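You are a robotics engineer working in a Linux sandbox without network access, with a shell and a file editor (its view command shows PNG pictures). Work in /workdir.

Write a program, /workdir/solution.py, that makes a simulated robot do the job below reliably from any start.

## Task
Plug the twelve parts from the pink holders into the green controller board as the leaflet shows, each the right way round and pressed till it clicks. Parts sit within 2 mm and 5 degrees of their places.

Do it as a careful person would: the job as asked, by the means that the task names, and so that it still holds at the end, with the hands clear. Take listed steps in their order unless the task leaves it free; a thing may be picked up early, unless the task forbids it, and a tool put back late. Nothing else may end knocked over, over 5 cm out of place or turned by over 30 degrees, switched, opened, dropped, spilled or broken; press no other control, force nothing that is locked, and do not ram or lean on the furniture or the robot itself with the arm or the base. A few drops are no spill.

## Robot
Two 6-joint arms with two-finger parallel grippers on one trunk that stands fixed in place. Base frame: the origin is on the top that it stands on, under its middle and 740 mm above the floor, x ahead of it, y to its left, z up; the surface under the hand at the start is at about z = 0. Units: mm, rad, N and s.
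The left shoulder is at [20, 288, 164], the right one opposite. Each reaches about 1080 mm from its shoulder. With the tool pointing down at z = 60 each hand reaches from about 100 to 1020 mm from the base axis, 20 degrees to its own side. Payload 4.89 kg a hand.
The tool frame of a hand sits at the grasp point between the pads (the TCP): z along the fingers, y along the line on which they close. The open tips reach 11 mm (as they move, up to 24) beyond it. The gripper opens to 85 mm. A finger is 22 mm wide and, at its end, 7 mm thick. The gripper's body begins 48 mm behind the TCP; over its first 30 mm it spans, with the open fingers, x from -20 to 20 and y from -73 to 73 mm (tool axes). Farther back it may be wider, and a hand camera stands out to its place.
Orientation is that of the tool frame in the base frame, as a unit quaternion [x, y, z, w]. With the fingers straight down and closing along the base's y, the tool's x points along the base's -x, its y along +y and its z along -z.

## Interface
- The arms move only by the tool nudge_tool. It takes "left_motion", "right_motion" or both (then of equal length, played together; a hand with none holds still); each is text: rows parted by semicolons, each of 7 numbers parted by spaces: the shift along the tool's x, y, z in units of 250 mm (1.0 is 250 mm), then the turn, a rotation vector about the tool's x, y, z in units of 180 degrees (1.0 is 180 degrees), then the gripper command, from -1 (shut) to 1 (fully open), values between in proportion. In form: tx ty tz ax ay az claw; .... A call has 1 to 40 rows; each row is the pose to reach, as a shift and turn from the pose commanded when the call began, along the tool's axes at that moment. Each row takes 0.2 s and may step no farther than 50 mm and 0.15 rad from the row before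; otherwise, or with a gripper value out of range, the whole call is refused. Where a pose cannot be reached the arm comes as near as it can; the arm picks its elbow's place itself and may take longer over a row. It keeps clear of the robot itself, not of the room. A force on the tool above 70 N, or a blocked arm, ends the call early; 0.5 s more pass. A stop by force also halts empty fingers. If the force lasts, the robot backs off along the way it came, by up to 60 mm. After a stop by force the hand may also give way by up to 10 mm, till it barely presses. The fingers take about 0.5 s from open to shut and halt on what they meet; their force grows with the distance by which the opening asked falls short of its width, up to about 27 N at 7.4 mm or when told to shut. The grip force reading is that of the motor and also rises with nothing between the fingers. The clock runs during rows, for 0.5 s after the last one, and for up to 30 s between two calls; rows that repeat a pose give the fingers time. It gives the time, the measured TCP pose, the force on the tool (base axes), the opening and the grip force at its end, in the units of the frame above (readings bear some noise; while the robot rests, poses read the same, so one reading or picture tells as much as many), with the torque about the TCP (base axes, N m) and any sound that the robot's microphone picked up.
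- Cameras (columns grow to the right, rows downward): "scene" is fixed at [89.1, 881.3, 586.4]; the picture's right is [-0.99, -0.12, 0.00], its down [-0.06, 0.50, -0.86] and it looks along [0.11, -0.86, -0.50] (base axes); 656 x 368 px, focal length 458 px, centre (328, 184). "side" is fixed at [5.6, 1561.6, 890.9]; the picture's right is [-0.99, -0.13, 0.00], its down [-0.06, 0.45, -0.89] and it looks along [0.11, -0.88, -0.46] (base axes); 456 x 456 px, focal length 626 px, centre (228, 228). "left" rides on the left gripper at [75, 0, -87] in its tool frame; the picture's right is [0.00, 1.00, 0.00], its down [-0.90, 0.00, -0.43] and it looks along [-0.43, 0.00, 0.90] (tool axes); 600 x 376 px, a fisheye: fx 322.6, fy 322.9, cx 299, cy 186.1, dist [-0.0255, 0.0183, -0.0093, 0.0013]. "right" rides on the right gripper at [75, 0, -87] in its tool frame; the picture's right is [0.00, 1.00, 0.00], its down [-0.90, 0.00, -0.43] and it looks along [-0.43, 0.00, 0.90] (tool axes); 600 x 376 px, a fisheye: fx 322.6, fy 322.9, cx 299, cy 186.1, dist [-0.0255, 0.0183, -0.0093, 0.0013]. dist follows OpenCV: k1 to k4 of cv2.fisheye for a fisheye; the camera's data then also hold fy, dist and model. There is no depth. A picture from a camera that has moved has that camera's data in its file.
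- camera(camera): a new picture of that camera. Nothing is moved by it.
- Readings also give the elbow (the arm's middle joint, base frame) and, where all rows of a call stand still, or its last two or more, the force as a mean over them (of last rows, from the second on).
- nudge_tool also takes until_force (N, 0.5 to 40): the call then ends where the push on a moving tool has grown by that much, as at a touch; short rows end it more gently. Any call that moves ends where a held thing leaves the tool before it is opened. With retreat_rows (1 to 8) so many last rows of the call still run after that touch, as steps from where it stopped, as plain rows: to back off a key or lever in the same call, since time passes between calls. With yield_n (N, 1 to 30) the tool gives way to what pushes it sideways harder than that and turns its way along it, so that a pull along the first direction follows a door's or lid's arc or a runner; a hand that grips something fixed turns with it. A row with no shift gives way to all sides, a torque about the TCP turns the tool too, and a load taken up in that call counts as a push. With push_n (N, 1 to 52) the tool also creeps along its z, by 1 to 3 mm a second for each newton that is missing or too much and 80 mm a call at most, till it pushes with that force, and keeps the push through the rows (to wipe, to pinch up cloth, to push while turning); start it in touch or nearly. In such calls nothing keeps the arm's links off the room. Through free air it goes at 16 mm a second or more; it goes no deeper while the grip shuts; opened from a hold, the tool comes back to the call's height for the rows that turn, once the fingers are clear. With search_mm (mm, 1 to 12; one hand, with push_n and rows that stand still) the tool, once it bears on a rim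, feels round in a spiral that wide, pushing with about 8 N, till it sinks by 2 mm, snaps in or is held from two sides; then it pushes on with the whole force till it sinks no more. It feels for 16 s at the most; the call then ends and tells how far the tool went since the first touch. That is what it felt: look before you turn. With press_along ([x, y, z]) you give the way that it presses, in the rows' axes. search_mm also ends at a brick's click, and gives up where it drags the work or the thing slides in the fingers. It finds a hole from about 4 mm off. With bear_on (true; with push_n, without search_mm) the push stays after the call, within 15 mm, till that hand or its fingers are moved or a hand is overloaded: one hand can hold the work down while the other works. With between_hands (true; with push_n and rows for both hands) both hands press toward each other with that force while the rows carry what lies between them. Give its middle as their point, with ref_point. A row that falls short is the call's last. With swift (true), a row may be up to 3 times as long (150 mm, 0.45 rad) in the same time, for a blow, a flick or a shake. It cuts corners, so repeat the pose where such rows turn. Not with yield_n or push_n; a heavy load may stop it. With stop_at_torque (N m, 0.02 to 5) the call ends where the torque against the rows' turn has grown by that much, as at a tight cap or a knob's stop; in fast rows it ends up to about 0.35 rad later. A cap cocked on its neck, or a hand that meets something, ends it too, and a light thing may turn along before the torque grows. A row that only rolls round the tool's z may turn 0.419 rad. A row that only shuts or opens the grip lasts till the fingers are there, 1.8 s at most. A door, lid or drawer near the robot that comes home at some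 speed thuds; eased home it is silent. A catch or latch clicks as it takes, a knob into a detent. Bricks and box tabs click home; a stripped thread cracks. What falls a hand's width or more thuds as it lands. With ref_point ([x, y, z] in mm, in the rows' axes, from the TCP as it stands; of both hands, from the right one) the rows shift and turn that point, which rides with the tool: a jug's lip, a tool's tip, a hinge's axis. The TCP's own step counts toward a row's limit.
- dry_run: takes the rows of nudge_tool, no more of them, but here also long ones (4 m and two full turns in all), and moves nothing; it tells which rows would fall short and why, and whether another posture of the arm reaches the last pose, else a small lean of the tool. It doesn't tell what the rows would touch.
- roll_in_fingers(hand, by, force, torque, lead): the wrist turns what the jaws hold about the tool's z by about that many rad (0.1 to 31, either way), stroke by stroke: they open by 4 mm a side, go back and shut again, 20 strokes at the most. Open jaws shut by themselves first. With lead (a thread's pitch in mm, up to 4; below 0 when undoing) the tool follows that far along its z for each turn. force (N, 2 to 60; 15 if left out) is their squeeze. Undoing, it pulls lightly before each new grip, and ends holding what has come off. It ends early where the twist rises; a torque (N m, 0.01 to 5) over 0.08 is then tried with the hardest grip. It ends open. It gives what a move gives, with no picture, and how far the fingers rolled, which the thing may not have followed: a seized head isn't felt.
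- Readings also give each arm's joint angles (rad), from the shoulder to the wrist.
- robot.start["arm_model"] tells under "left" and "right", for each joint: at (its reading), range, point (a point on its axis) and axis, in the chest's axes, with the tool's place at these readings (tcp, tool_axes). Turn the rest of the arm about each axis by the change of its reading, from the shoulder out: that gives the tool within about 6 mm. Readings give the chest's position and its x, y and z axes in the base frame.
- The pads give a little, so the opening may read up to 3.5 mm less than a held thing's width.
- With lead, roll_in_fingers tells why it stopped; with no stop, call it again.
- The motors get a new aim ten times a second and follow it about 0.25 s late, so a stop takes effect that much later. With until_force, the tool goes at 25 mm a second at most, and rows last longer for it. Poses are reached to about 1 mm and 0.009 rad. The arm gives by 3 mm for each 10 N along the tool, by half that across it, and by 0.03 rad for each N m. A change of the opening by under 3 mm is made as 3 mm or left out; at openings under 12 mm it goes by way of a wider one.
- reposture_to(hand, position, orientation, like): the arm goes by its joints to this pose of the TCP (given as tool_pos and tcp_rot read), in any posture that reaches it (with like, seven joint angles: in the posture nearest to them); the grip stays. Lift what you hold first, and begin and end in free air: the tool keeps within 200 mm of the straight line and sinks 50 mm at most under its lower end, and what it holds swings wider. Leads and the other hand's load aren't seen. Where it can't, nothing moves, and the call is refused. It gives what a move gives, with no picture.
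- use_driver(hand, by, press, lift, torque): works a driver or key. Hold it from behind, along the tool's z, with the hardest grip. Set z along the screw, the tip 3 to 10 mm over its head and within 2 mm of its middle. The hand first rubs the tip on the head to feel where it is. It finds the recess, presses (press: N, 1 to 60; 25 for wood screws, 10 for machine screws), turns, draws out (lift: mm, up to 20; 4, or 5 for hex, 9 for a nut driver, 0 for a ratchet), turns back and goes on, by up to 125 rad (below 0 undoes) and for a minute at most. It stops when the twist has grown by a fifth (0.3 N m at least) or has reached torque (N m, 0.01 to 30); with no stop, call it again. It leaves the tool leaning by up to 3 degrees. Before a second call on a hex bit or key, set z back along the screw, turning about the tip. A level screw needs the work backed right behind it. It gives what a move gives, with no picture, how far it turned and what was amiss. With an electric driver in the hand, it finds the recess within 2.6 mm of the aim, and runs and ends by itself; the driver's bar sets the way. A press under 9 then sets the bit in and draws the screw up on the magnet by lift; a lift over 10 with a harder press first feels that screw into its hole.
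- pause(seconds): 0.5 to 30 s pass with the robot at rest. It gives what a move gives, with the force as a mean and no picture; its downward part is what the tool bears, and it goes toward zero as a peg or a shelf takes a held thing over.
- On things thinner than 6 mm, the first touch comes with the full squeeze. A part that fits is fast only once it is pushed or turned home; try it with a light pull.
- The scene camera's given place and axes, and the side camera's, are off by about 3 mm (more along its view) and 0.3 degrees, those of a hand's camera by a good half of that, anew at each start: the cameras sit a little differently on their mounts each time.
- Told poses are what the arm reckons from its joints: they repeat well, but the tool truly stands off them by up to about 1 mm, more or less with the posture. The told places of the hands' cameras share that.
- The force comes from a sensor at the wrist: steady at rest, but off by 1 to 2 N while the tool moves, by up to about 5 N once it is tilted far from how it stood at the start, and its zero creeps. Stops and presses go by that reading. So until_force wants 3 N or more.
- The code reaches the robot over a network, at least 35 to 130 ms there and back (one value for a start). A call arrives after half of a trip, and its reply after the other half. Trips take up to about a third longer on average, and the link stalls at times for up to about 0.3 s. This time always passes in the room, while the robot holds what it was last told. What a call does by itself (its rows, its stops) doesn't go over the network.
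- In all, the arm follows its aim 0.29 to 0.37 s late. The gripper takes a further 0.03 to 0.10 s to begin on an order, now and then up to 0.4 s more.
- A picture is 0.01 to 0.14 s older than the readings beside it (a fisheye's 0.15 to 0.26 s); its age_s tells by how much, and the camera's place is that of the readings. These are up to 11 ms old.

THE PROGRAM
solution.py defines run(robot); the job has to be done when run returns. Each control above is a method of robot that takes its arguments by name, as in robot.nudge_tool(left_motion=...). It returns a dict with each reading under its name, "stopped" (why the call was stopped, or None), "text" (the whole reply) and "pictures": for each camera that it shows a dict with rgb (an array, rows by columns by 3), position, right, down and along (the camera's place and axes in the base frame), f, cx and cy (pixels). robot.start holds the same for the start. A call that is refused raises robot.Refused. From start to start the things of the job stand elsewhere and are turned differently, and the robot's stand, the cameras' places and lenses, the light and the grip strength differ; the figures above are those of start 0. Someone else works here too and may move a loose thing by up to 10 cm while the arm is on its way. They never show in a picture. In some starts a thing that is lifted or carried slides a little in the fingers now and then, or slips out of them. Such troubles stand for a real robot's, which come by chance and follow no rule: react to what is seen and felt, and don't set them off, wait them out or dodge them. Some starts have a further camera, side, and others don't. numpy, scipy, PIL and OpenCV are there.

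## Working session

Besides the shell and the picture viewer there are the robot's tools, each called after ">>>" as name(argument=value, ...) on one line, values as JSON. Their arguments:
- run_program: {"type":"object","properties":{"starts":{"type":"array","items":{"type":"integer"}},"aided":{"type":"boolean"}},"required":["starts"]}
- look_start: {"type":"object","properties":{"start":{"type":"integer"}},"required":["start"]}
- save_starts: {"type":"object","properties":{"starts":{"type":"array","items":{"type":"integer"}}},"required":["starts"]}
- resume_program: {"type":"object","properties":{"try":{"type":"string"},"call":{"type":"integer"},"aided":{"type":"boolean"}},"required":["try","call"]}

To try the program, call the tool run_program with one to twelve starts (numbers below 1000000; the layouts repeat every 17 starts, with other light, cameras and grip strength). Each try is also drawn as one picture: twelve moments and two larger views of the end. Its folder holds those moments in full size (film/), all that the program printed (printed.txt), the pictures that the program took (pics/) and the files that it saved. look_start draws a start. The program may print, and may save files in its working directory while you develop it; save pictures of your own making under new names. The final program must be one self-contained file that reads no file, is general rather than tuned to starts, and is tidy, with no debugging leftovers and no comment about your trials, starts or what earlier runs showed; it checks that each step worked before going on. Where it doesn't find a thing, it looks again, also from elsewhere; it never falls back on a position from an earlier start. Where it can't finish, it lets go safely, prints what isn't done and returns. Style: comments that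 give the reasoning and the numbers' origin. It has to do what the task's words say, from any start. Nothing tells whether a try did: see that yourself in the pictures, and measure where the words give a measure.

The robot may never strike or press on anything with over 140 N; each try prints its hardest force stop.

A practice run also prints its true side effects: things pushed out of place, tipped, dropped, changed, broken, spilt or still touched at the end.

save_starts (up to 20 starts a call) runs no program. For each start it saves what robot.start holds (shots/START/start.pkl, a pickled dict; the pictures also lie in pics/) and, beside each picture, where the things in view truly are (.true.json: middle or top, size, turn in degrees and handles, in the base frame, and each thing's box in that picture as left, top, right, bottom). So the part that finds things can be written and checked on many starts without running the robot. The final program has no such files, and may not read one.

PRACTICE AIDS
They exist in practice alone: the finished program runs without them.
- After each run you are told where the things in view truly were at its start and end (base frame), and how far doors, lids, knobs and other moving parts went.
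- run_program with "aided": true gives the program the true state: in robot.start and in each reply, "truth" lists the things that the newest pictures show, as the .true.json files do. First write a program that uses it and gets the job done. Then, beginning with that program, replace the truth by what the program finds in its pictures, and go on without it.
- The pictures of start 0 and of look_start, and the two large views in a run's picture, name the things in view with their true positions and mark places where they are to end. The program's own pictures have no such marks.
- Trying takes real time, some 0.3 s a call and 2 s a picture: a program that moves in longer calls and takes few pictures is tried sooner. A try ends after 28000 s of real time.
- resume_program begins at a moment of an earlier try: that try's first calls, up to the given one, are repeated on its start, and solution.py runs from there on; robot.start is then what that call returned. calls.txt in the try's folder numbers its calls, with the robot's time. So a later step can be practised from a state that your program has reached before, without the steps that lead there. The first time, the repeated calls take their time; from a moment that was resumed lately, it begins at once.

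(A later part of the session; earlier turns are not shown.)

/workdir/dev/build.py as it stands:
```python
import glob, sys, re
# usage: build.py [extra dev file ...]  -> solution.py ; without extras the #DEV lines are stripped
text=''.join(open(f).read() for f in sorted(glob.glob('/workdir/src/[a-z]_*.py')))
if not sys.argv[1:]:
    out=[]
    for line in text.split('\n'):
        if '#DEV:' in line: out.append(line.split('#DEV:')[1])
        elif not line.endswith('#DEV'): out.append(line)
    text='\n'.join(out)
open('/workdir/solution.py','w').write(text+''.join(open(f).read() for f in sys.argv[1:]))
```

>>> run_program(starts=[102,103,104,105,106,107])

```text
start 102: the program ran to its end; ended at 1192 s after 506 calls; force stops 0; side effects: none; picture: runs/024_start102/film.png
truly, at the start (base frame, mm): radio card middle [94.0, 92.0, 10.0], turned 60.0 degrees; processor module middle [335.0, 376.0, 8.0], turned -174.0 degrees; display module middle [209.0, -319.0, 20.0], turned 59.0 degrees; buzzer middle [215.0, -405.0, 10.0], turned -5.0 degrees; motor driver middle [270.0, 373.0, 11.0], turned -63.0 degrees; tilt sensor middle [54.0, 240.0, 8.0], turned -51.0 degrees; speed knob middle [375.0, -39.0, 9.0], turned 118.0 degrees; motor driver middle [195.0, -134.0, 12.0], turned 77.0 degrees; terminal block middle [145.0, 23.0, 11.0], turned 123.0 degrees; fuse middle [369.0, 155.0, 13.0], turned -177.0 degrees; relay middle [130.0, -201.0, 24.0], turned -113.0 degrees; terminal block middle [368.0, 48.0, 11.0], turned 24.0 degrees; controller leaflet middle [525.0, 47.0, 133.0], turned -96.0 degrees; module holder middle [245.0, 260.0, 8.0], turned -90.0 degrees
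truly, at the end (base frame, mm): radio card middle [313.0, 97.0, 23.0], turned -90.0 degrees; processor module middle [313.0, 39.0, 22.0], turned -90.0 degrees; display module middle [313.0, -19.0, 24.0], turned -90.0 degrees; buzzer middle [313.0, -77.0, 24.0], turned -91.0 degrees; motor driver middle [263.0, -77.0, 26.0], turned -91.0 degrees; tilt sensor middle [263.0, 39.0, 22.0], turned -90.0 degrees; speed knob middle [263.0, -19.0, 29.0], turned -90.0 degrees; motor driver middle [263.0, 97.0, 26.0], turned -89.0 degrees; terminal block middle [213.0, 97.0, 24.0], turned -90.0 degrees; fuse middle [213.0, 39.0, 27.0], turned -90.0 degrees; relay middle [214.0, -19.0, 28.0], turned -90.0 degrees; terminal block middle [213.0, -77.0, 24.0], turned -90.0 degrees

start 103: the program ran to its end; ended at 959 s after 403 calls; force stops 0; side effects: none; picture: runs/024_start103/film.png
truly, at the start (base frame, mm): radio card middle [260.0, 50.0, 12.0], turned 179.0 degrees; processor module middle [501.0, 150.0, 8.0], turned 115.0 degrees; display module middle [261.0, -235.0, 13.0], turned 151.0 degrees; buzzer middle [145.0, -76.0, 12.0], turned 77.0 degrees; motor driver middle [365.0, 65.0, 12.0], turned 108.0 degrees; tilt sensor middle [111.0, -45.0, 8.0], turned -112.0 degrees; speed knob middle [388.0, -265.0, 9.0], turned 108.0 degrees; motor driver middle [165.0, -144.0, 12.0], turned 129.0 degrees; terminal block middle [145.0, 217.0, 11.0], turned -119.0 degrees; fuse middle [181.0, 311.0, 13.0], turned 46.0 degrees; relay middle [201.0, -394.0, 14.0], turned 179.0 degrees; terminal block middle [299.0, -512.0, 11.0], turned 84.0 degrees; controller leaflet middle [543.0, -160.0, 133.0], turned -96.0 degrees; roller middle [378.0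, 380.0, 22.0], turned 0.0 degrees; module holder middle [295.0, 160.0, 8.0], turned -90.0 degrees; roller middle [332.0, 380.0, 22.0], turned 0.0 degrees
truly, at the end (base frame, mm): radio card middle [363.0, -3.0, 23.0], turned -90.0 degrees; processor module middle [363.0, -61.0, 22.0], turned -89.0 degrees; display module middle [363.0, -119.0, 24.0], turned -90.0 degrees; buzzer middle [363.0, -177.0, 24.0], turned -90.0 degrees; motor driver middle [313.0, -3.0, 26.0], turned -90.0 degrees; tilt sensor middle [313.0, -61.0, 22.0], turned -90.0 degrees; speed knob middle [313.0, -119.0, 29.0], turned -88.0 degrees; motor driver middle [313.0, -177.0, 26.0], turned -90.0 degrees; terminal block middle [263.0, -3.0, 24.0], turned -90.0 degrees; fuse middle [263.0, -61.0, 27.0], turned 90.0 degrees; relay middle [263.0, -119.0, 28.0], turned -90.0 degrees; terminal block middle [263.0, -177.0, 24.0], turned -90.0 degrees

start 104: the program ran to its end; ended at 1436 s after 632 calls; force stops 0; side effects: none; picture: runs/024_start104/film.png
truly, at the start (base frame, mm): radio card middle [328.0, -335.0, 10.0], turned -91.0 degrees; processor module middle [105.0, -196.0, 8.0], turned 177.0 degrees; display module middle [176.0, -867.0, 10.0], turned 88.0 degrees; buzzer middle [97.0, -783.0, 12.0], turned -173.0 degrees; motor driver middle [177.0, -282.0, 12.0], turned 1.0 degrees; tilt sensor middle [57.0, -272.0, 8.0], turned 92.0 degrees; speed knob middle [190.0, -615.0, 9.0], turned -111.0 degrees; motor driver middle [388.0, -857.0, 12.0], turned 80.0 degrees; terminal block middle [173.0, -495.0, 11.0], turned 61.0 degrees; fuse middle [490.0, -327.0, 13.0], turned -68.0 degrees; relay middle [250.0, -713.0, 24.0], turned 131.0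 degrees; terminal block middle [339.0, -635.0, 12.0], turned -100.0 degrees; roller middle [378.0, -20.0, 22.0], turned 0.0 degrees; roller middle [378.0, 40.0, 22.0], turned 0.0 degrees; roller middle [332.0, -20.0, 22.0], turned 0.0 degrees; roller middle [378.0, 100.0, 22.0], turned 0.0 degrees
truly, at the end (base frame, mm): radio card middle [363.0, -403.0, 23.0], turned -90.0 degrees; processor module middle [363.0, -461.0, 22.0], turned -90.0 degrees; display module middle [363.0, -519.0, 24.0], turned -89.0 degrees; buzzer middle [363.0, -577.0, 24.0], turned -91.0 degrees; motor driver middle [313.0, -403.0, 26.0], turned -89.0 degrees; tilt sensor middle [313.0, -461.0, 22.0], turned -90.0 degrees; speed knob middle [313.0, -519.0, 29.0], turned -91.0 degrees; motor driver middle [313.0, -577.0, 26.0], turned -89.0 degrees; terminal block middle [263.0, -403.0, 24.0], turned -90.0 degrees; fuse middle [264.0, -461.0, 27.0], turned 91.0 degrees; relay middle [263.0, -519.0, 28.0], turned -90.0 degrees; terminal block middle [263.0, -577.0, 24.0], turned -90.0 degrees

start 105: the program ran to its end; ended at 1129 s after 475 calls; force stops 0; side effects: none; picture: runs/024_start105/film.png
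truly, at the start (base frame, mm): radio card middle [162.0, 241.0, 10.0], turned 79.0 degrees; processor module middle [401.0, 178.0, 8.0], turned 79.0 degrees; display module middle [421.0, -341.0, 10.0], turned 177.0 degrees; buzzer middle [304.0, -332.0, 20.0], turned 11.0 degrees; motor driver middle [159.0, -90.0, 12.0], turned 9.0 degrees; tilt sensor middle [406.0, 261.0, 8.0], turned -166.0 degrees; speed knob middle [115.0, -89.0, 9.0], turned 107.0 degrees; motor driver middle [97.0, -145.0, 12.0], turned -180.0 degrees; terminal block middle [161.0, 103.0, 11.0], turned -4.0 degrees; fuse middle [107.0, 121.0, 13.0], turned 20.0 degrees; relay middle [408.0, -488.0, 14.0], turned 115.0 degrees; terminal block middle [273.0, -236.0, 8.0], turned -172.0 degrees; controller leaflet middle [581.0, -5.0, 133.0], turned -100.0 degrees; roller middle [378.0, 380.0, 22.0], turned 0.0 degrees; module holder middle [295.0, 160.0, 8.0], turned -90.0 degrees; roller middle [332.0, 380.0, 22.0], turned 0.0 degrees
truly, at the end (base frame, mm): radio card middle [363.0, -3.0, 23.0], turned -90.0 degrees; processor module middle [363.0, -61.0, 22.0], turned -90.0 degrees; display module middle [363.0, -119.0, 24.0], turned -90.0 degrees; buzzer middle [363.0, -177.0, 24.0], turned -89.0 degrees; motor driver middle [313.0, -3.0, 26.0], turned -90.0 degrees; tilt sensor middle [313.0, -61.0, 22.0], turned -90.0 degrees; speed knob middle [313.0, -119.0, 29.0], turned -89.0 degrees; motor driver middle [313.0, -177.0, 26.0], turned -90.0 degrees; terminal block middle [263.0, -177.0, 24.0], turned -90.0 degrees; fuse middle [263.0, -61.0, 27.0], turned -90.0 degrees; relay middle [263.0, -119.0, 28.0], turned -90.0 degrees; terminal block middle [263.0, -3.0, 24.0],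 turned -90.0 degrees

start 106: the program ran to its end; ended at 900 s after 403 calls; force stops 0; side effects: none; picture: runs/024_start106/film.png
truly, at the start (base frame, mm): radio card middle [192.0, 146.0, 10.0], turned -26.0 degrees; processor module middle [434.0, 101.0, 8.0], turned 137.0 degrees; display module middle [402.0, -286.0, 10.0], turned 180.0 degrees; buzzer middle [147.0, -151.0, 10.0], turned 45.0 degrees; motor driver middle [159.0, 25.0, 12.0], turned 138.0 degrees; tilt sensor middle [259.0, 290.0, 8.0], turned -45.0 degrees; speed knob middle [75.0, -128.0, 9.0], turned -108.0 degrees; motor driver middle [237.0, -463.0, 12.0], turned 38.0 degrees; terminal block middle [408.0, -113.0, 11.0], turned 132.0 degrees; fuse middle [340.0, 272.0, 5.0], turned 1.0 degrees; relay middle [182.0, -30.0, 14.0], turned 45.0 degrees; terminal block middle [174.0, -365.0, 11.0], turned -37.0 degrees; controller leaflet middle [571.0, -189.0, 133.0], turned -99.0 degrees; roller middle [378.0, 380.0, 22.0], turned 0.0 degrees; roller middle [332.0, 380.0, 22.0], turned 0.0 degrees; roller middle [378.0, 440.0, 22.0], turned 0.0 degrees
truly, at the end (base frame, mm): radio card middle [363.0, -3.0, 23.0], turned -90.0 degrees; processor module middle [363.0, -61.0, 22.0], turned -90.0 degrees; display module middle [363.0, -119.0, 24.0], turned -90.0 degrees; buzzer middle [363.0, -177.0, 24.0], turned -91.0 degrees; motor driver middle [313.0, -3.0, 26.0], turned -89.0 degrees; tilt sensor middle [313.0, -61.0, 22.0], turned -91.0 degrees; speed knob middle [313.0, -119.0, 29.0], turned -90.0 degrees; motor driver middle [313.0, -177.0, 26.0], turned -90.0 degrees; terminal block middle [263.0, -3.0, 24.0], turned -90.0 degrees; fuse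 middle [263.0, -61.0, 27.0], turned -90.0 degrees; relay middle [263.0, -119.0, 28.0], turned -90.0 degrees; terminal block middle [263.0, -177.0, 24.0], turned -90.0 degrees

start 107: the program ran to its end; ended at 1087 s after 457 calls; force stops 0; side effects: none; picture: runs/024_start107/film.png
truly, at the start (base frame, mm): radio card middle [259.0, 400.0, 10.0], turned -93.0 degrees; processor module middle [148.0, 58.0, 8.0], turned 104.0 degrees; display module middle [408.0, -152.0, 10.0], turned -38.0 degrees; buzzer middle [400.0, -198.0, 12.0], turned -29.0 degrees; motor driver middle [358.0, 297.0, 12.0], turned -63.0 degrees; tilt sensor middle [392.0, 205.0, 8.0], turned -43.0 degrees; speed knob middle [344.0, -368.0, 9.0], turned -30.0 degrees; motor driver middle [383.0, -274.0, 11.0], turned -32.0 degrees; terminal block middle [182.0, 312.0, 21.0], turned 20.0 degrees; fuse middle [300.0, 348.0, 23.0], turned -147.0 degrees; relay middle [429.0, 70.0, 14.0], turned -169.0 degrees; terminal block middle [138.0, -173.0, 11.0], turned 96.0 degrees; roller middle [378.0, 480.0, 22.0], turned 0.0 degrees; controller leaflet middle [584.0, 32.0, 133.0], turned -97.0 degrees; roller middle [378.0, 540.0, 22.0], turned 0.0 degrees; omni wheel leaflet middle [604.0, 720.0, 133.0], turned -90.0 degrees
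truly, at the end (base frame, mm): radio card middle [363.0, 97.0, 23.0], turned -90.0 degrees; processor module middle [363.0, 39.0, 22.0], turned -90.0 degrees; display module middle [363.0, -19.0, 24.0], turned -90.0 degrees; buzzer middle [363.0, -77.0, 24.0], turned -90.0 degrees; motor driver middle [313.0, 97.0, 26.0], turned -90.0 degrees; tilt sensor middle [313.0, 39.0, 22.0], turned -90.0 degrees; speed knob middle [313.0, -19.0, 29.0], turned -89.0 degrees; motor driver middle [313.0, -77.0, 26.0], turned -90.0 degrees; terminal block middle [263.0, 97.0, 24.0], turned -90.0 degrees; fuse middle [263.0, 39.0, 27.0], turned 90.0 degrees; relay middle [263.0, -19.0, 28.0], turned -89.0 degrees; terminal block middle [263.0, -77.0, 24.0], turned -90.0 degrees
```

```bash
cd /workdir; ls runs | tail -20; grep -E "TROUBLE|shove|SKEW|RENAMED|see:|real " runs/024_*/out.txt | cut -c1-220; wc -l src/*.py; cat dev/brief.sh
```

```text
021_start8
021_start9
022_start0
022_start13
022_start15
022_start16
022_start33
022_start9
023_start12
023_start13
023_start2
023_start33
023_start4
023_start9
024_start102
024_start103
024_start104
024_start105
024_start106
024_start107
runs/024_start102/out.txt:[73] TROUBLE the right hand has lost its load
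runs/024_start102/out.txt:[281] TROUBLE the right hand has lost its load
runs/024_start102/out.txt:[304] TROUBLE the right hand has lost its load
runs/024_start102/out.txt:[506] real 1401 cpu 95 MB 447
runs/024_start103/out.txt:[290] TROUBLE the relay has moved
runs/024_start103/out.txt:[403] real 1142 cpu 87 MB 447
runs/024_start104/out.txt:[173] TROUBLE the right hand has lost its load
runs/024_start104/out.txt:[238] TROUBLE the right hand has lost its load
runs/024_start104/out.txt:[451] TROUBLE the fingers stand 0 mm apart, which is not the fuse
runs/024_start104/out.txt:[632] real 1636 cpu 140 MB 450
runs/024_start105/out.txt:[75] TROUBLE the left hand has lost its load
runs/024_start105/out.txt:[203] TROUBLE the left hand has lost its load
runs/024_start105/out.txt:[319] TROUBLE the left hand has lost its load
runs/024_start105/out.txt:[359] TROUBLE the right hand has lost its load
runs/024_start105/out.txt:[438] TROUBLE the right hand has lost its load
runs/024_start105/out.txt:[475] real 1330 cpu 87 MB 444
runs/024_start106/out.txt:[202] TROUBLE the fingers stand 12 mm apart, which is not the motor
runs/024_start106/out.txt:[403] real 1093 cpu 79 MB 418
runs/024_start107/out.txt:[50] TROUBLE the radio has moved
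runs/024_start107/out.txt:[457] real 1307 cpu 128 MB 450
   146 src/a_geometry.py
   114 src/b_body.py
   327 src/c_motion.py
   124 src/d_bench.py
   169 src/e_board.py
   403 src/f_parts.py
    50 src/g_looking.py
    88 src/h_finding.py
   312 src/i_grips.py
   305 src/j_scene.py
   259 src/k_handling.py
    72 src/z_run.py
  2369 total
#!/bin/bash
# the unusual lines of runs
for r in "$@"; do echo "=== $r"; grep -E "TROUBLE|recover|HEARD|STOPPED|see:|press |found|slid [2-9]|plugs False|Not done|Nothing|real |Error|push.*\] None|^\[[0-9]+\] board" $r/out.txt | cut -c1-${W:-210}; done
```

```bash
cd /workdir; python dev/build.py && python dev/lint.py; wc solution.py; sed -n 1,480p solution.py
```

```text
  2347  15361 123805 solution.py
"""Plugs twelve parts into the controller board in the leaflet's order.

Lengths are in mm. A pose is a 4 x 4 matrix in the robot's base frame unless its name says otherwise.
"""
import itertools

import cv2
import numpy as np
from scipy import ndimage
from scipy.spatial.transform import Rotation


# ---------------------------------------------------------------- poses and pictures

def pose(rotation=np.eye(3), position=(0, 0, 0)):
    rotation, position = np.asarray(rotation, float), np.asarray(position, float)
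    out = np.zeros(np.broadcast_shapes(rotation.shape[:-2], position.shape[:-1]) + (4, 4))
    out[..., :3, :3], out[..., :3, 3], out[..., 3, 3] = rotation, position, 1
    return out


def turn(axis, angle):
    """Rotation matrices about the axis 'x', 'y' or 'z' (rad)."""
    angle = np.asarray(angle, float)
    i, j, k = {'x': (1, 2, 0), 'y': (2, 0, 1), 'z': (0, 1, 2)}[axis]
    out = np.zeros(angle.shape + (3, 3))
    out[..., i, i] = out[..., j, j] = np.cos(angle)
    out[..., j, i], out[..., i, j], out[..., k, k] = np.sin(angle), -np.sin(angle), 1
    return out


def place(poses, points):
    """The points (n x 3) of a frame in the frame's parent; poses may be a stack."""
    return points @ poses[..., :3, :3].swapaxes(-1, -2) + poses[..., None, :3, 3]


def shifted(poses, by):
    out = np.array(poses)
    out[..., :3, 3] += by
    return out


def nudged(start, step):
    """The pose shifted by step[:3] and turned by step[3:], both in its own axes."""
    return start @ pose(Rotation.from_rotvec(step[3:]).as_matrix(), step[:3])


def offset(start, end):
    """The step with which nudged() leads from start to end."""
    between = inverse(start) @ end
    return np.concatenate([between[..., :3, 3], Rotation.from_matrix(between[..., :3, :3]).as_rotvec()], -1)


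def unit(vectors):
    return vectors / (length(vectors)[..., None] + 1e-12)


def length(vectors):
    return np.linalg.norm(vectors, axis=-1)


def wrap(angle, about=0.0):
    return (angle - about + np.pi) % (2 * np.pi) - np.pi + about


def batches(items, size):
    return [items[start:start + size] for start in range(0, len(items), size)]


def box(low, high):
    return np.array(list(itertools.product(*zip(low, high))), float)


inverse = np.linalg.inv
rad = np.radians
UP = np.array([0.0, 0.0, 1.0])
DOWN = np.diag([-1.0, 1.0, -1.0])      # fingers straight down, closing along y


def sample(image, pixels):
    """Bilinear values of a float picture at pixels (... x 2)."""
    flat = pixels.reshape(-1, 2).astype(np.float32)
    rows = np.zeros((-(-len(flat) // 1024) * 1024 or 1024, 2), np.float32)      # remap wants a 2-D map
    rows[:len(flat)] = flat
    values = cv2.remap(image, rows.reshape(-1, 1024, 2), None, cv2.INTER_LINEAR, borderMode=cv2.BORDER_REPLICATE)
    return values.reshape((-1,) + image.shape[2:])[:len(flat)].reshape(pixels.shape[:-1] + image.shape[2:])


class View:
    """A picture with its camera; `clear` marks the pixels that the robot itself doesn't cover."""

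    def __init__(self, picture, mount=None):
        self.smooth = cv2.GaussianBlur(picture['rgb'].astype(np.float32), (0, 0), 0.7)
        axes = np.array([picture['right'], picture['down'], picture['along']], float).T
        self.told = pose(Rotation.from_matrix(axes).as_matrix(), picture['position'])
        self.mount = np.zeros(6) if mount is None else mount      # shared by all views of one camera
        self.focal = np.array([picture['f'], picture.get('fy', picture['f'])])
        self.centre = np.array([picture['cx'], picture['cy']])
        self.dist = picture.get('dist')
        self.clear = np.ones(self.smooth.shape[:2], np.uint8)

    @property
    def pose(self):
        return nudged(self.told, self.mount)

    @property
    def eye(self):
        return self.pose[:3, 3]

    def lens(self, points):
        """Pixels of points given in the camera's frame."""
        if self.dist is None:
            return self.focal * points[..., :2] / np.maximum(points[..., 2:], 1e-3) + self.centre
        radius = np.hypot(points[..., 0], points[..., 1]) + 1e-9
        angle = np.minimum(np.arctan2(radius, points[..., 2]), 1.5)
        bent = angle * np.polyval(np.r_[self.dist[::-1], 1], angle * angle)
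        return self.focal * points[..., :2] * (bent / radius)[..., None] + self.centre

    def project(self, points):
        camera = self.pose
        return self.lens((points - camera[:3, 3]) @ camera[:3, :3])

    def rays(self, pixels):
        """Unit directions of pixels in the base frame."""
        flat = (pixels - self.centre) / self.focal
        if self.dist is None:
            local = unit(np.concatenate([flat, np.ones_like(flat[..., :1])], -1))
        else:
            bent = angle = length(flat)[..., None]
            for _ in range(3):
                angle = bent / np.polyval(np.r_[self.dist[::-1], 1], angle * angle)
            local = np.concatenate([unit(flat) * np.sin(angle), np.cos(angle)], -1)
        return local @ self.pose[:3, :3].T

    def shows(self, pixels):
        height, width = self.clear.shape
        column, row = np.rint(pixels[..., 0]).astype(int), np.rint(pixels[..., 1]).astype(int)
        inside = (column > 0) & (column < width - 1) & (row > 0) & (row < height - 1)
        return inside & (self.clear[row.clip(0, height - 1), column.clip(0, width - 1)] > 0)

    def cover(self, points, margin=0):
        """Marks the convex hull of the points as hidden."""
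        hull = cv2.convexHull(np.rint(self.project(points)).astype(np.int32))
        cv2.fillConvexPoly(self.clear, hull, 0)
        if margin:
            cv2.polylines(self.clear, [hull], True, 0, 2 * margin)


# ---------------------------------------------------------------- the robot's body

SIDES = {'left': 1, 'right': -1}
# From arm_model: where the arms stand, their link lengths, and the offsets of the wrist.
SHOULDER = np.array([60.0, 420.0, 164.0])
UPPER_ARM, FOREARM, WRIST_ASIDE, WRIST_AHEAD, WRIST_TO_TCP = 425.0, 392.0, 134.0, 100.0, 242.0
# The joints' ranges, narrowed to keep the hand from going behind the pole and the wrist off the column, and to
# keep off the straight elbow and the straight wrist, where rows of tool poses no longer determine the joints.
JOINT_RANGE = np.array([[-2.2, 1.85], [-1.6, 1.9], [0.3, 2.75], [-1.1, 4.7], [0.4, 2.74], [-3.0, 3.0]])
CAMERA = pose(turn('y', rad(-25.5)) @ turn('z', rad(90)), (75, 0, -87))      # in the tool frame


def arm_frames(side, joints):
    """The tool's poses, and the arm's shoulder, elbow, forearm end and sideways direction."""
    q = np.moveaxis(np.asarray(joints, float), -1, 0)
    heading = turn('z', -side * q[0])
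    ahead, inward = heading[..., 0], -side * heading[..., 1]

    def link(reach, angle):
        return reach * (ahead * np.sin(angle)[..., None] + UP * np.cos(angle)[..., None])

    pitch = q[1] + q[2] - q[3]
    shoulder = SHOULDER * (1, side, 1) + 0 * ahead
    elbow = shoulder + link(UPPER_ARM, q[1])
    end = elbow + link(FOREARM, q[1] + q[2])
    wrist = end + WRIST_ASIDE * inward + link(WRIST_AHEAD, pitch + np.pi / 2)
    axes = heading @ turn('y', pitch) @ turn('x', side * (q[4] - np.pi / 2)) @ turn('z', side * q[5]) @ DOWN
    return pose(axes, wrist + WRIST_TO_TCP * axes[..., 2]), shoulder, elbow, end, inward


def tool_at(side, joints):
    return arm_frames(side, joints)[0]


def joints_for(side, tools):
    """Joint angles for tool poses in the posture that the arms start in; NaN where out of reach."""
    wrist = tools[..., :3, 3] - WRIST_TO_TCP * tools[..., :3, 2] - SHOULDER * (1, side, 1)
    radius = np.hypot(wrist[..., 0], wrist[..., 1])
    with np.errstate(invalid='ignore', divide='ignore'):
        heading = np.arctan2(wrist[..., 1], wrist[..., 0]) + side * np.arcsin(WRIST_ASIDE / radius)
        m = turn('z', -heading) @ tools[..., :3, :3] @ DOWN
        pitch = np.arctan2(m[..., 0, 2], m[..., 2, 2])
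        x = np.sqrt(radius ** 2 - WRIST_ASIDE ** 2) - WRIST_AHEAD * np.cos(pitch)
        z = wrist[..., 2] + WRIST_AHEAD * np.sin(pitch)
        elbow = np.arccos((x * x + z * z - UPPER_ARM ** 2 - FOREARM ** 2) / (2 * UPPER_ARM * FOREARM))
        lift = np.arctan2(x, z) - np.arctan2(FOREARM * np.sin(elbow), UPPER_ARM + FOREARM * np.cos(elbow))
        return np.stack([wrap(-side * heading), lift, elbow, wrap(lift + elbow - pitch, 1.8),
                         np.pi / 2 - side * np.arcsin(m[..., 1, 2].clip(-1, 1)),
                         side * np.arctan2(m[..., 1, 0], m[..., 1, 1])], -1)


# Balls that cover the hand (tool frame: x, y, z, radius): body, finger links, fingers both shut and open, camera,
# and the box opposite it.
HAND_BALLS = np.array([[0, 0, -150, 44], [0, 0, -118, 44], [0, 0, -82, 42], [0, 48, -72, 27], [0, -48, -72, 27],
                       [0, 28, -35, 26], [0, -28, -35, 26], [0, 0, 2, 22], [0, 46, -14, 24], [0, -46, -14, 24],
                       [80, 0, -98, 22], [52, 0, -112, 16], [-38, 0, -99, 30]], float)
# Balls per link and their radius: column, shoulder, upper arm, elbow, forearm, three wrist links.
LINK_BALLS = ((5, 68), (4, 62), (9, 53), (4, 58), (10, 41), (5, 42), (4, 42), (3, 42))
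BALL_RADII = np.concatenate([np.full(count, radius) for count, radius in LINK_BALLS] + [HAND_BALLS[:, 3]])
BALL_LINKS = np.concatenate([np.full(count, i) for i, (count, _) in enumerate(LINK_BALLS)] + [[8] * len(HAND_BALLS)])
# Between its own parts the robot keeps more room than their shapes need; dry_run shows by how much.
KEEP_RADII = BALL_RADII + np.r_[24, 28, 18, 18, 16, 22, 22, 30, 10, 38, 24, 12, 10, 10, 6, 6, 10, 20, 20, 24, 34, 60,
                                4, 4, 4, 4, 4, 5, 7, 10, 15, 23, [3] * 12, 0, 3, 4, 7, 7, 16, 16, -10, 14, 14, 0, 2, -3]
# Links that can meet within one arm: wrist and hand against column to upper arm, and hand against forearm.
OWN_PAIRS = np.nonzero((BALL_LINKS[:, None] >= 6) & (BALL_LINKS <= 2) | (BALL_LINKS[:, None] == 8) & (BALL_LINKS == 4))
# The pole between the arms: foot, bracket and the shaft that leans back.
POLE_BALLS = np.array([[-10, 0, 20, 56], [-10, 0, 60, 52]] + [[x, 0, 100, 36] for x in (-80, -40, 0, 25, 45)]
                      + [[-10 - 0.24 * z, 0, 100 + z, 28] for z in range(0, 900, 30)], float)


def arm_balls(side, joints):
    tool, shoulder, elbow, end, inward = arm_frames(side, joints)
    along = tool[..., :3, 2]
    wrist = tool[..., :3, 3] - WRIST_TO_TCP * along
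    links = ((shoulder - 155 * UP, shoulder + 20 * UP), (shoulder + 45 * inward, shoulder + 158 * inward),
             (0.9 * shoulder + 0.1 * elbow + 138 * inward, 0.1 * shoulder + 0.9 * elbow + 138 * inward),
             (elbow + 27 * inward, elbow + 150 * inward), (0.9 * elbow + 0.1 * end + 7 * inward, end + 7 * inward),
             (end - 13 * inward, end + 127 * inward), (1.1 * (end + WRIST_ASIDE * inward) - 0.1 * wrist, wrist),
             (wrist - 20 * along, wrist + 60 * along))
    balls = [np.linspace(a, b, count, axis=-2) for (a, b), (count, _) in zip(links, LINK_BALLS)]
    return np.concatenate(balls + [place(tool, HAND_BALLS[:, :3])], -2)


def tip_reach(gap):
    """How far the fingertips stand beyond the TCP: they swing on links 57 mm long (11 mm open, 24.5 shut)."""
    return np.sqrt(57.1 ** 2 - (gap / 2 - 4.9) ** 2) - 32.4


def finger_blocks(gap):
    """Corners of convex blocks that cover the fingers and their links, in the tool frame."""
    tip, half = tip_reach(gap), gap / 2
    outlines = ((11, [(half, tip), (half + 7.5, tip), (half + 14, tip - 34), (half, tip - 38)]),
                (14, [(half + 1, tip - 38), (half + 14, tip - 33), (half + 32, tip - 47), (half + 32, tip - 58),
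                      (half + 1, tip - 52)]),
                (20, [(half + 1, tip - 42), (half + 32, tip - 52), (70, -70), (70, -95), (5, -80)]))
    return [np.array([(x, sign * y, z) for x in (-width, width) for y, z in outline], float)
            for sign in (-1, 1) for width, outline in outlines] + [box((-38, -38, -100), (38, 38, -88))]


def hand_points(gap):
    """Points on the hand's surface, 4 mm apart on the fingertips and coarser further back."""
    tip, half = tip_reach(gap), gap / 2
    points = [(x, sign * (half + out), tip - back) for sign in (-1, 1) for x in np.linspace(-11, 11, 7)
              for out, back in ((0, 0), (3.7, 0), (7.5, 0))]
    points += [(x, sign * (half + out), tip - back) for sign in (-1, 1) for x in (-11, 0, 11)
               for back in (4, 9, 15, 22, 29, 36) for out in (0, 7.5 + 0.19 * back)]
    points += [(x, sign * (half + out), tip - back) for sign in (-1, 1) for x in (-17, 0, 17)
               for out, back in ((2, 45), (22, 41), (32, 48), (16, 58), (32, 60))]
    points += [(x, y, z) for x in (-20, 20) for y in np.linspace(-70, 70, 9) for z in (-55, -75, -92)]
    points += [(38 * np.cos(a), 38 * np.sin(a), z) for a in np.arange(12) * np.pi / 6 for z in (-72, -100, -130)]
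    points += [(x, y, z) for y in (-15, 0, 15) for x, z in ((62, -92), (87, -80), (98, -103), (-54, -79), (-54, -120))]
    return np.array(points, float)


# ---------------------------------------------------------------- keeping clear, and moving

class Trouble(Exception):
    """A step didn't work out; the caller looks again and tries anew."""


class Stuck(Trouble):
    """Nothing more can be tried for a part as things are, so that there is little use in going on with it."""


class Grid:
    """Square cells over the part of the bench that the arms can reach; rows run along x."""
    LOW, HIGH = np.array([-150.0, -1200.0]), np.array([950.0, 1000.0])

    def __init__(self, cell):
        self.cell = cell
        self.shape = tuple(((self.HIGH - self.LOW) / cell).astype(int))

    def index(self, points):
        cells = np.rint((points[..., :2] - self.LOW) / self.cell).astype(int)
        return cells[..., 0].clip(0, self.shape[0] - 1), cells[..., 1].clip(0, self.shape[1] - 1)

    def points(self, height=0.0):
        x, y = np.indices(self.shape) * self.cell + self.LOW[:, None, None]
        return np.stack([x, y, np.full(self.shape, height)], -1)

    def copied(self, grid, image):
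        """An image over another grid, in this one's cells."""
        return image[np.ix_(*(np.rint(np.arange(count) * self.cell / grid.cell).astype(int).clip(max=limit - 1)
                              for count, limit in zip(self.shape, grid.shape)))]

    def fill(self, image, points, value):
        """Paints the convex hull of the points."""
        corners = np.rint((points[:, 1::-1] - self.LOW[::-1]) / self.cell * 16).astype(np.int32)
        cv2.fillConvexPoly(image, cv2.convexHull(corners), float(value), shift=4)
        return image


def disc(radius):
    return cv2.getStructuringElement(cv2.MORPH_ELLIPSE, (2 * int(radius) + 1,) * 2)


FINE, COARSE = Grid(1.0), Grid(10.0)
LEAFLET_HEIGHT = 275.0


class Room:
    """What the arms must keep off: two walls, tall things on the bench, and low things under the fingers."""

    def __init__(self, back_wall, right_wall, tall):
        self.back_wall, self.right_wall = back_wall, right_wall
        levels = np.arange(50) * COARSE.cell
        self.distance = ndimage.distance_transform_edt(levels >= tall[..., None]) * COARSE.cell - COARSE.cell / 2
        self.near = self.wary = self.far = np.full(FINE.shape, 60.0, np.float32)

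    def set_heights(self, heights, possible):
        """Fingers at work must stay over `near` and had better stay over `wary`; in the air they stay over `far`."""
        self.near = cv2.dilate(heights, disc(1))
        self.wary = cv2.dilate(np.maximum(heights, possible), disc(4))
        # Someone may have put a part anywhere: the tallest is 28.5 mm high, and stands 10 mm higher in a holder.
        self.far = cv2.dilate(np.maximum(self.wary + 12, possible.clip(max=10) + 33), np.ones((17, 17), np.uint8))

    def from_tall_things(self, points):
        cells = (points - np.r_[Grid.LOW, 0]) / COARSE.cell
        return ndimage.map_coordinates(self.distance, np.moveaxis(cells, -1, 0), order=1, mode='nearest')

    def clearance(self, balls):
        things = self.from_tall_things(balls)
        walls = np.minimum(self.back_wall - balls[..., 0], balls[..., 1] - self.right_wall)
        arm = np.minimum(np.minimum(things, walls) - 15, np.where(BALL_LINKS < 8, balls[..., 2] - 50, np.inf))
        # The column can't move, and the fingers are checked by their own points.
        return (arm - BALL_RADII + np.where(BALL_LINKS == 8, 10, 0))[..., BALL_LINKS > 0].min(-1)


def ball_gap(balls, radii, others, other_radii):
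    squares = (balls ** 2).sum(-1)[..., None] + (others ** 2).sum(-1) - 2 * balls @ others.T
    return (np.sqrt(squares.clip(0)) - radii[:, None] - other_radii).min((-1, -2))


ROW_SHIFT, ROW_TURN = 42.0, 0.135      # a little under the 50 mm and 0.15 rad that a row may take


class Arm:
    def __init__(self, cell, name):
        self.cell, self.name, self.side = cell, name, SIDES[name]
        self.opening = 85.0                # as commanded
        self.load = np.zeros((0, 3))       # points of what it holds, in the tool frame
        self.mount = np.zeros(6)           # how far its camera sits off the told pose
        self.cast = None                   # its camera's colour cast
        self.frame = None                  # a view with the fingers open, which tells what they cover
        self.blocked = []                  # joint angles at which it has got stuck, and isn't sent again
        self.trail = []                    # the corners of its last ways through the air

    def reading(self, key):
        return np.array(self.cell.readings[f'{self.name}_{key}'], float)

    @property
    def other(self):
        return next(arm for arm in self.cell.arms if arm is not self)

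    @property
    def tool(self):
        return pose(Rotation.from_quat(self.reading('tcp_rot')).as_matrix(), self.reading('tool_pos'))

    @property
    def joints(self):
        return np.delete(self.reading('joint angles'), 2)      # the third reading is a joint that this arm lacks

    @property
    def gap(self):
        return float(self.reading('finger_gap'))

    @property
    def caution(self):
        """If the arm has got stuck, the robot may want more room between its parts than is reckoned here."""
        return 8 * min(len(self.blocked), 3)

    def clearances(self, joints):
        """Room to spare (below 0: none) towards the arm itself, the pole, the room, and places where it got stuck."""
        balls, (a, b) = arm_balls(self.side, joints), OWN_PAIRS
        own = (length(balls[:, a] - balls[:, b]) - KEEP_RADII[a] - KEEP_RADII[b]).min(-1)
        pole = ball_gap(balls, KEEP_RADII, POLE_BALLS[:, :3], POLE_BALLS[:, 3] + 6)
        # With the wrist over the column the first joint would have to jump.
        wrist = length(balls[:, BALL_LINKS == 6][:, -1, :2] - SHOULDER[:2] * (1, self.side)) - WRIST_ASIDE - 25
        stuck = [200 * (length(joints - angles) - 0.2) for angles in self.blocked]
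        return np.array([own - self.caution, pole - self.caution, wrist, self.cell.room.clearance(balls), *stuck])

    def own_clearance(self, joints):
        """The least of the clearances; -inf for joint angles out of range."""
        valid = ((joints > JOINT_RANGE[:, 0]) & (joints < JOINT_RANGE[:, 1])).all(-1)
        out = np.full(valid.shape, -np.inf)
        if valid.any():
            out[valid] = self.clearances(joints[valid]).min(0)
        return out

    def clearance_to_other(self, joints, other_joints=None):
        others = arm_balls(-self.side, self.other.joints if other_joints is None else other_joints)
        return ball_gap(arm_balls(self.side, joints), KEEP_RADII, others, KEEP_RADII) - self.caution

    def air_clearances(self, joints):
        """The clearances on a way through the air: also to the other arm, and of fingers and load over the bench."""
        points = place(tool_at(self.side, joints), np.r_[hand_points(self.gap), self.load])
        over = (points[..., 2] - self.cell.room.far[FINE.index(points)]).min(-1)
        return np.array([over, self.clearance_to_other(joints), *self.clearances(joints)]).T

    def route(self, goal):
        """Joint waypoints to the goal: straight if that is free, else by way of one or two drawn at random."""
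        start = self.joints
        ends = np.minimum(self.air_clearances(np.array([start, goal])), 0) - 1

        def free(a, b, slack=0):
            # Near an end that is itself tight, the way may be as tight as that end, in that one respect.
            way = np.linspace(a, b, int(np.abs(b - a).max() / 0.035) + 2)
            floor = (ends[:, None] + 100 * length(way - np.array([[start], [goal]]))[..., None]).min(0).clip(max=-slack)
            return all((self.air_clearances(way[part]) >= floor[part]).all()
                       for part in (slice(2, None, 5), slice(None)) if len(way[part]))

        if free(start, goal):
            return [goal]
        raised = [[q for q in joints_for(self.side, shifted(np.array([tool_at(self.side, end)] * 4),
                                                            np.outer((30, 70, 140, 240), UP)))
                   if length(q - end) < 1] for end in (start, goal)]
        for a, b in zip(*raised):
            if free(start, a) and free(a, b) and free(b, goal):
                return [a, b, goal]
        random = self.cell.random
        from_start, from_goal = [[start]], [[goal]]

        def vias():
            yield from raised[0] + raised[1]
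            for scatter in (0.15, 0.3, 0.45, 0.6, 0.8):
                some = np.linspace(start, goal, 150) + random.normal(0, scatter, (150, 6)) * (1, 0.7, 0.7, 1, 0.5, 0.7)
                some = some[(self.air_clearances(some).min(1) > 5) & (self.own_clearance(some) > 5)]
                yield from some[np.argsort(length(some - start) + length(some - goal))][:40]
            # The way that the arm has come is a way out, even if the map has shifted a little since.
            back = [start]
            for corner in self.trail[::-1]:
                if free(back[-1], corner, slack=9):
                    back = back + [corner]
                    from_start[:] = [back]
                    yield corner

        for via in vias():
            joined = []
            for tree in (from_start, from_goal):
                nearest = sorted(tree, key=lambda way: length(way[-1] - via) + 0.3 * len(way))[:3]
                way = next((way + [via] for way in nearest if way[-1] is via or free(way[-1], via)), None)
                if way:
                    tree.append(way)
                    joined.append(way)
            if len(joined) == 2:
                return joined[0][1:] + joined[1][-2::-1]
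        raise Trouble(f'no free way for the {self.name} arm')

    def play(self, tools, **options):
        """One call that runs through the tool poses."""
        steps = offset(self.tool, np.array(tools)) / (250, 250, 250, np.pi, np.pi, np.pi)
        claw = np.clip(self.opening / 42.5 - 1, -1, 1)
        rows = '; '.join(' '.join(f'{value:.6f}' for value in (*step, claw)) for step in steps)
        return self.cell.act(self.cell.robot.nudge_tool, **{self.name + '_motion': rows}, **options)

    def check_arrival(self, goal, reply):
        miss = offset(goal, self.tool)
        if 'held thing left' in (reply['stopped'] or ''):
            raise Trouble(f'the {self.name} hand has lost its load')
        if reply['stopped'] or length(miss[:3]) > 4 or length(miss[3:]) > 0.04:
            self.blocked.append(self.joints)
            raise Trouble(f"the {self.name} hand stopped {length(miss[:3]):.0f} mm short ({reply['stopped']})")

    def go_joints(self, goal):
        """Moves through the air, evenly in the joints, and comes to rest."""
        corners = [self.joints] + self.route(goal)
        self.trail = self.trail[-10:] + corners[:-1]
        dense = np.concatenate([np.linspace(a, b, 200) for a, b in zip(corners, corners[1:])])
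        tools = tool_at(self.side, dense)
        steps = offset(tools[:-1], tools[1:])
        effort = np.max([length(steps[:, :3]) / ROW_SHIFT, length(steps[:, 3:]) / ROW_TURN,
                         np.abs(np.diff(dense, axis=0)).max(1) / 0.2], 0)
```

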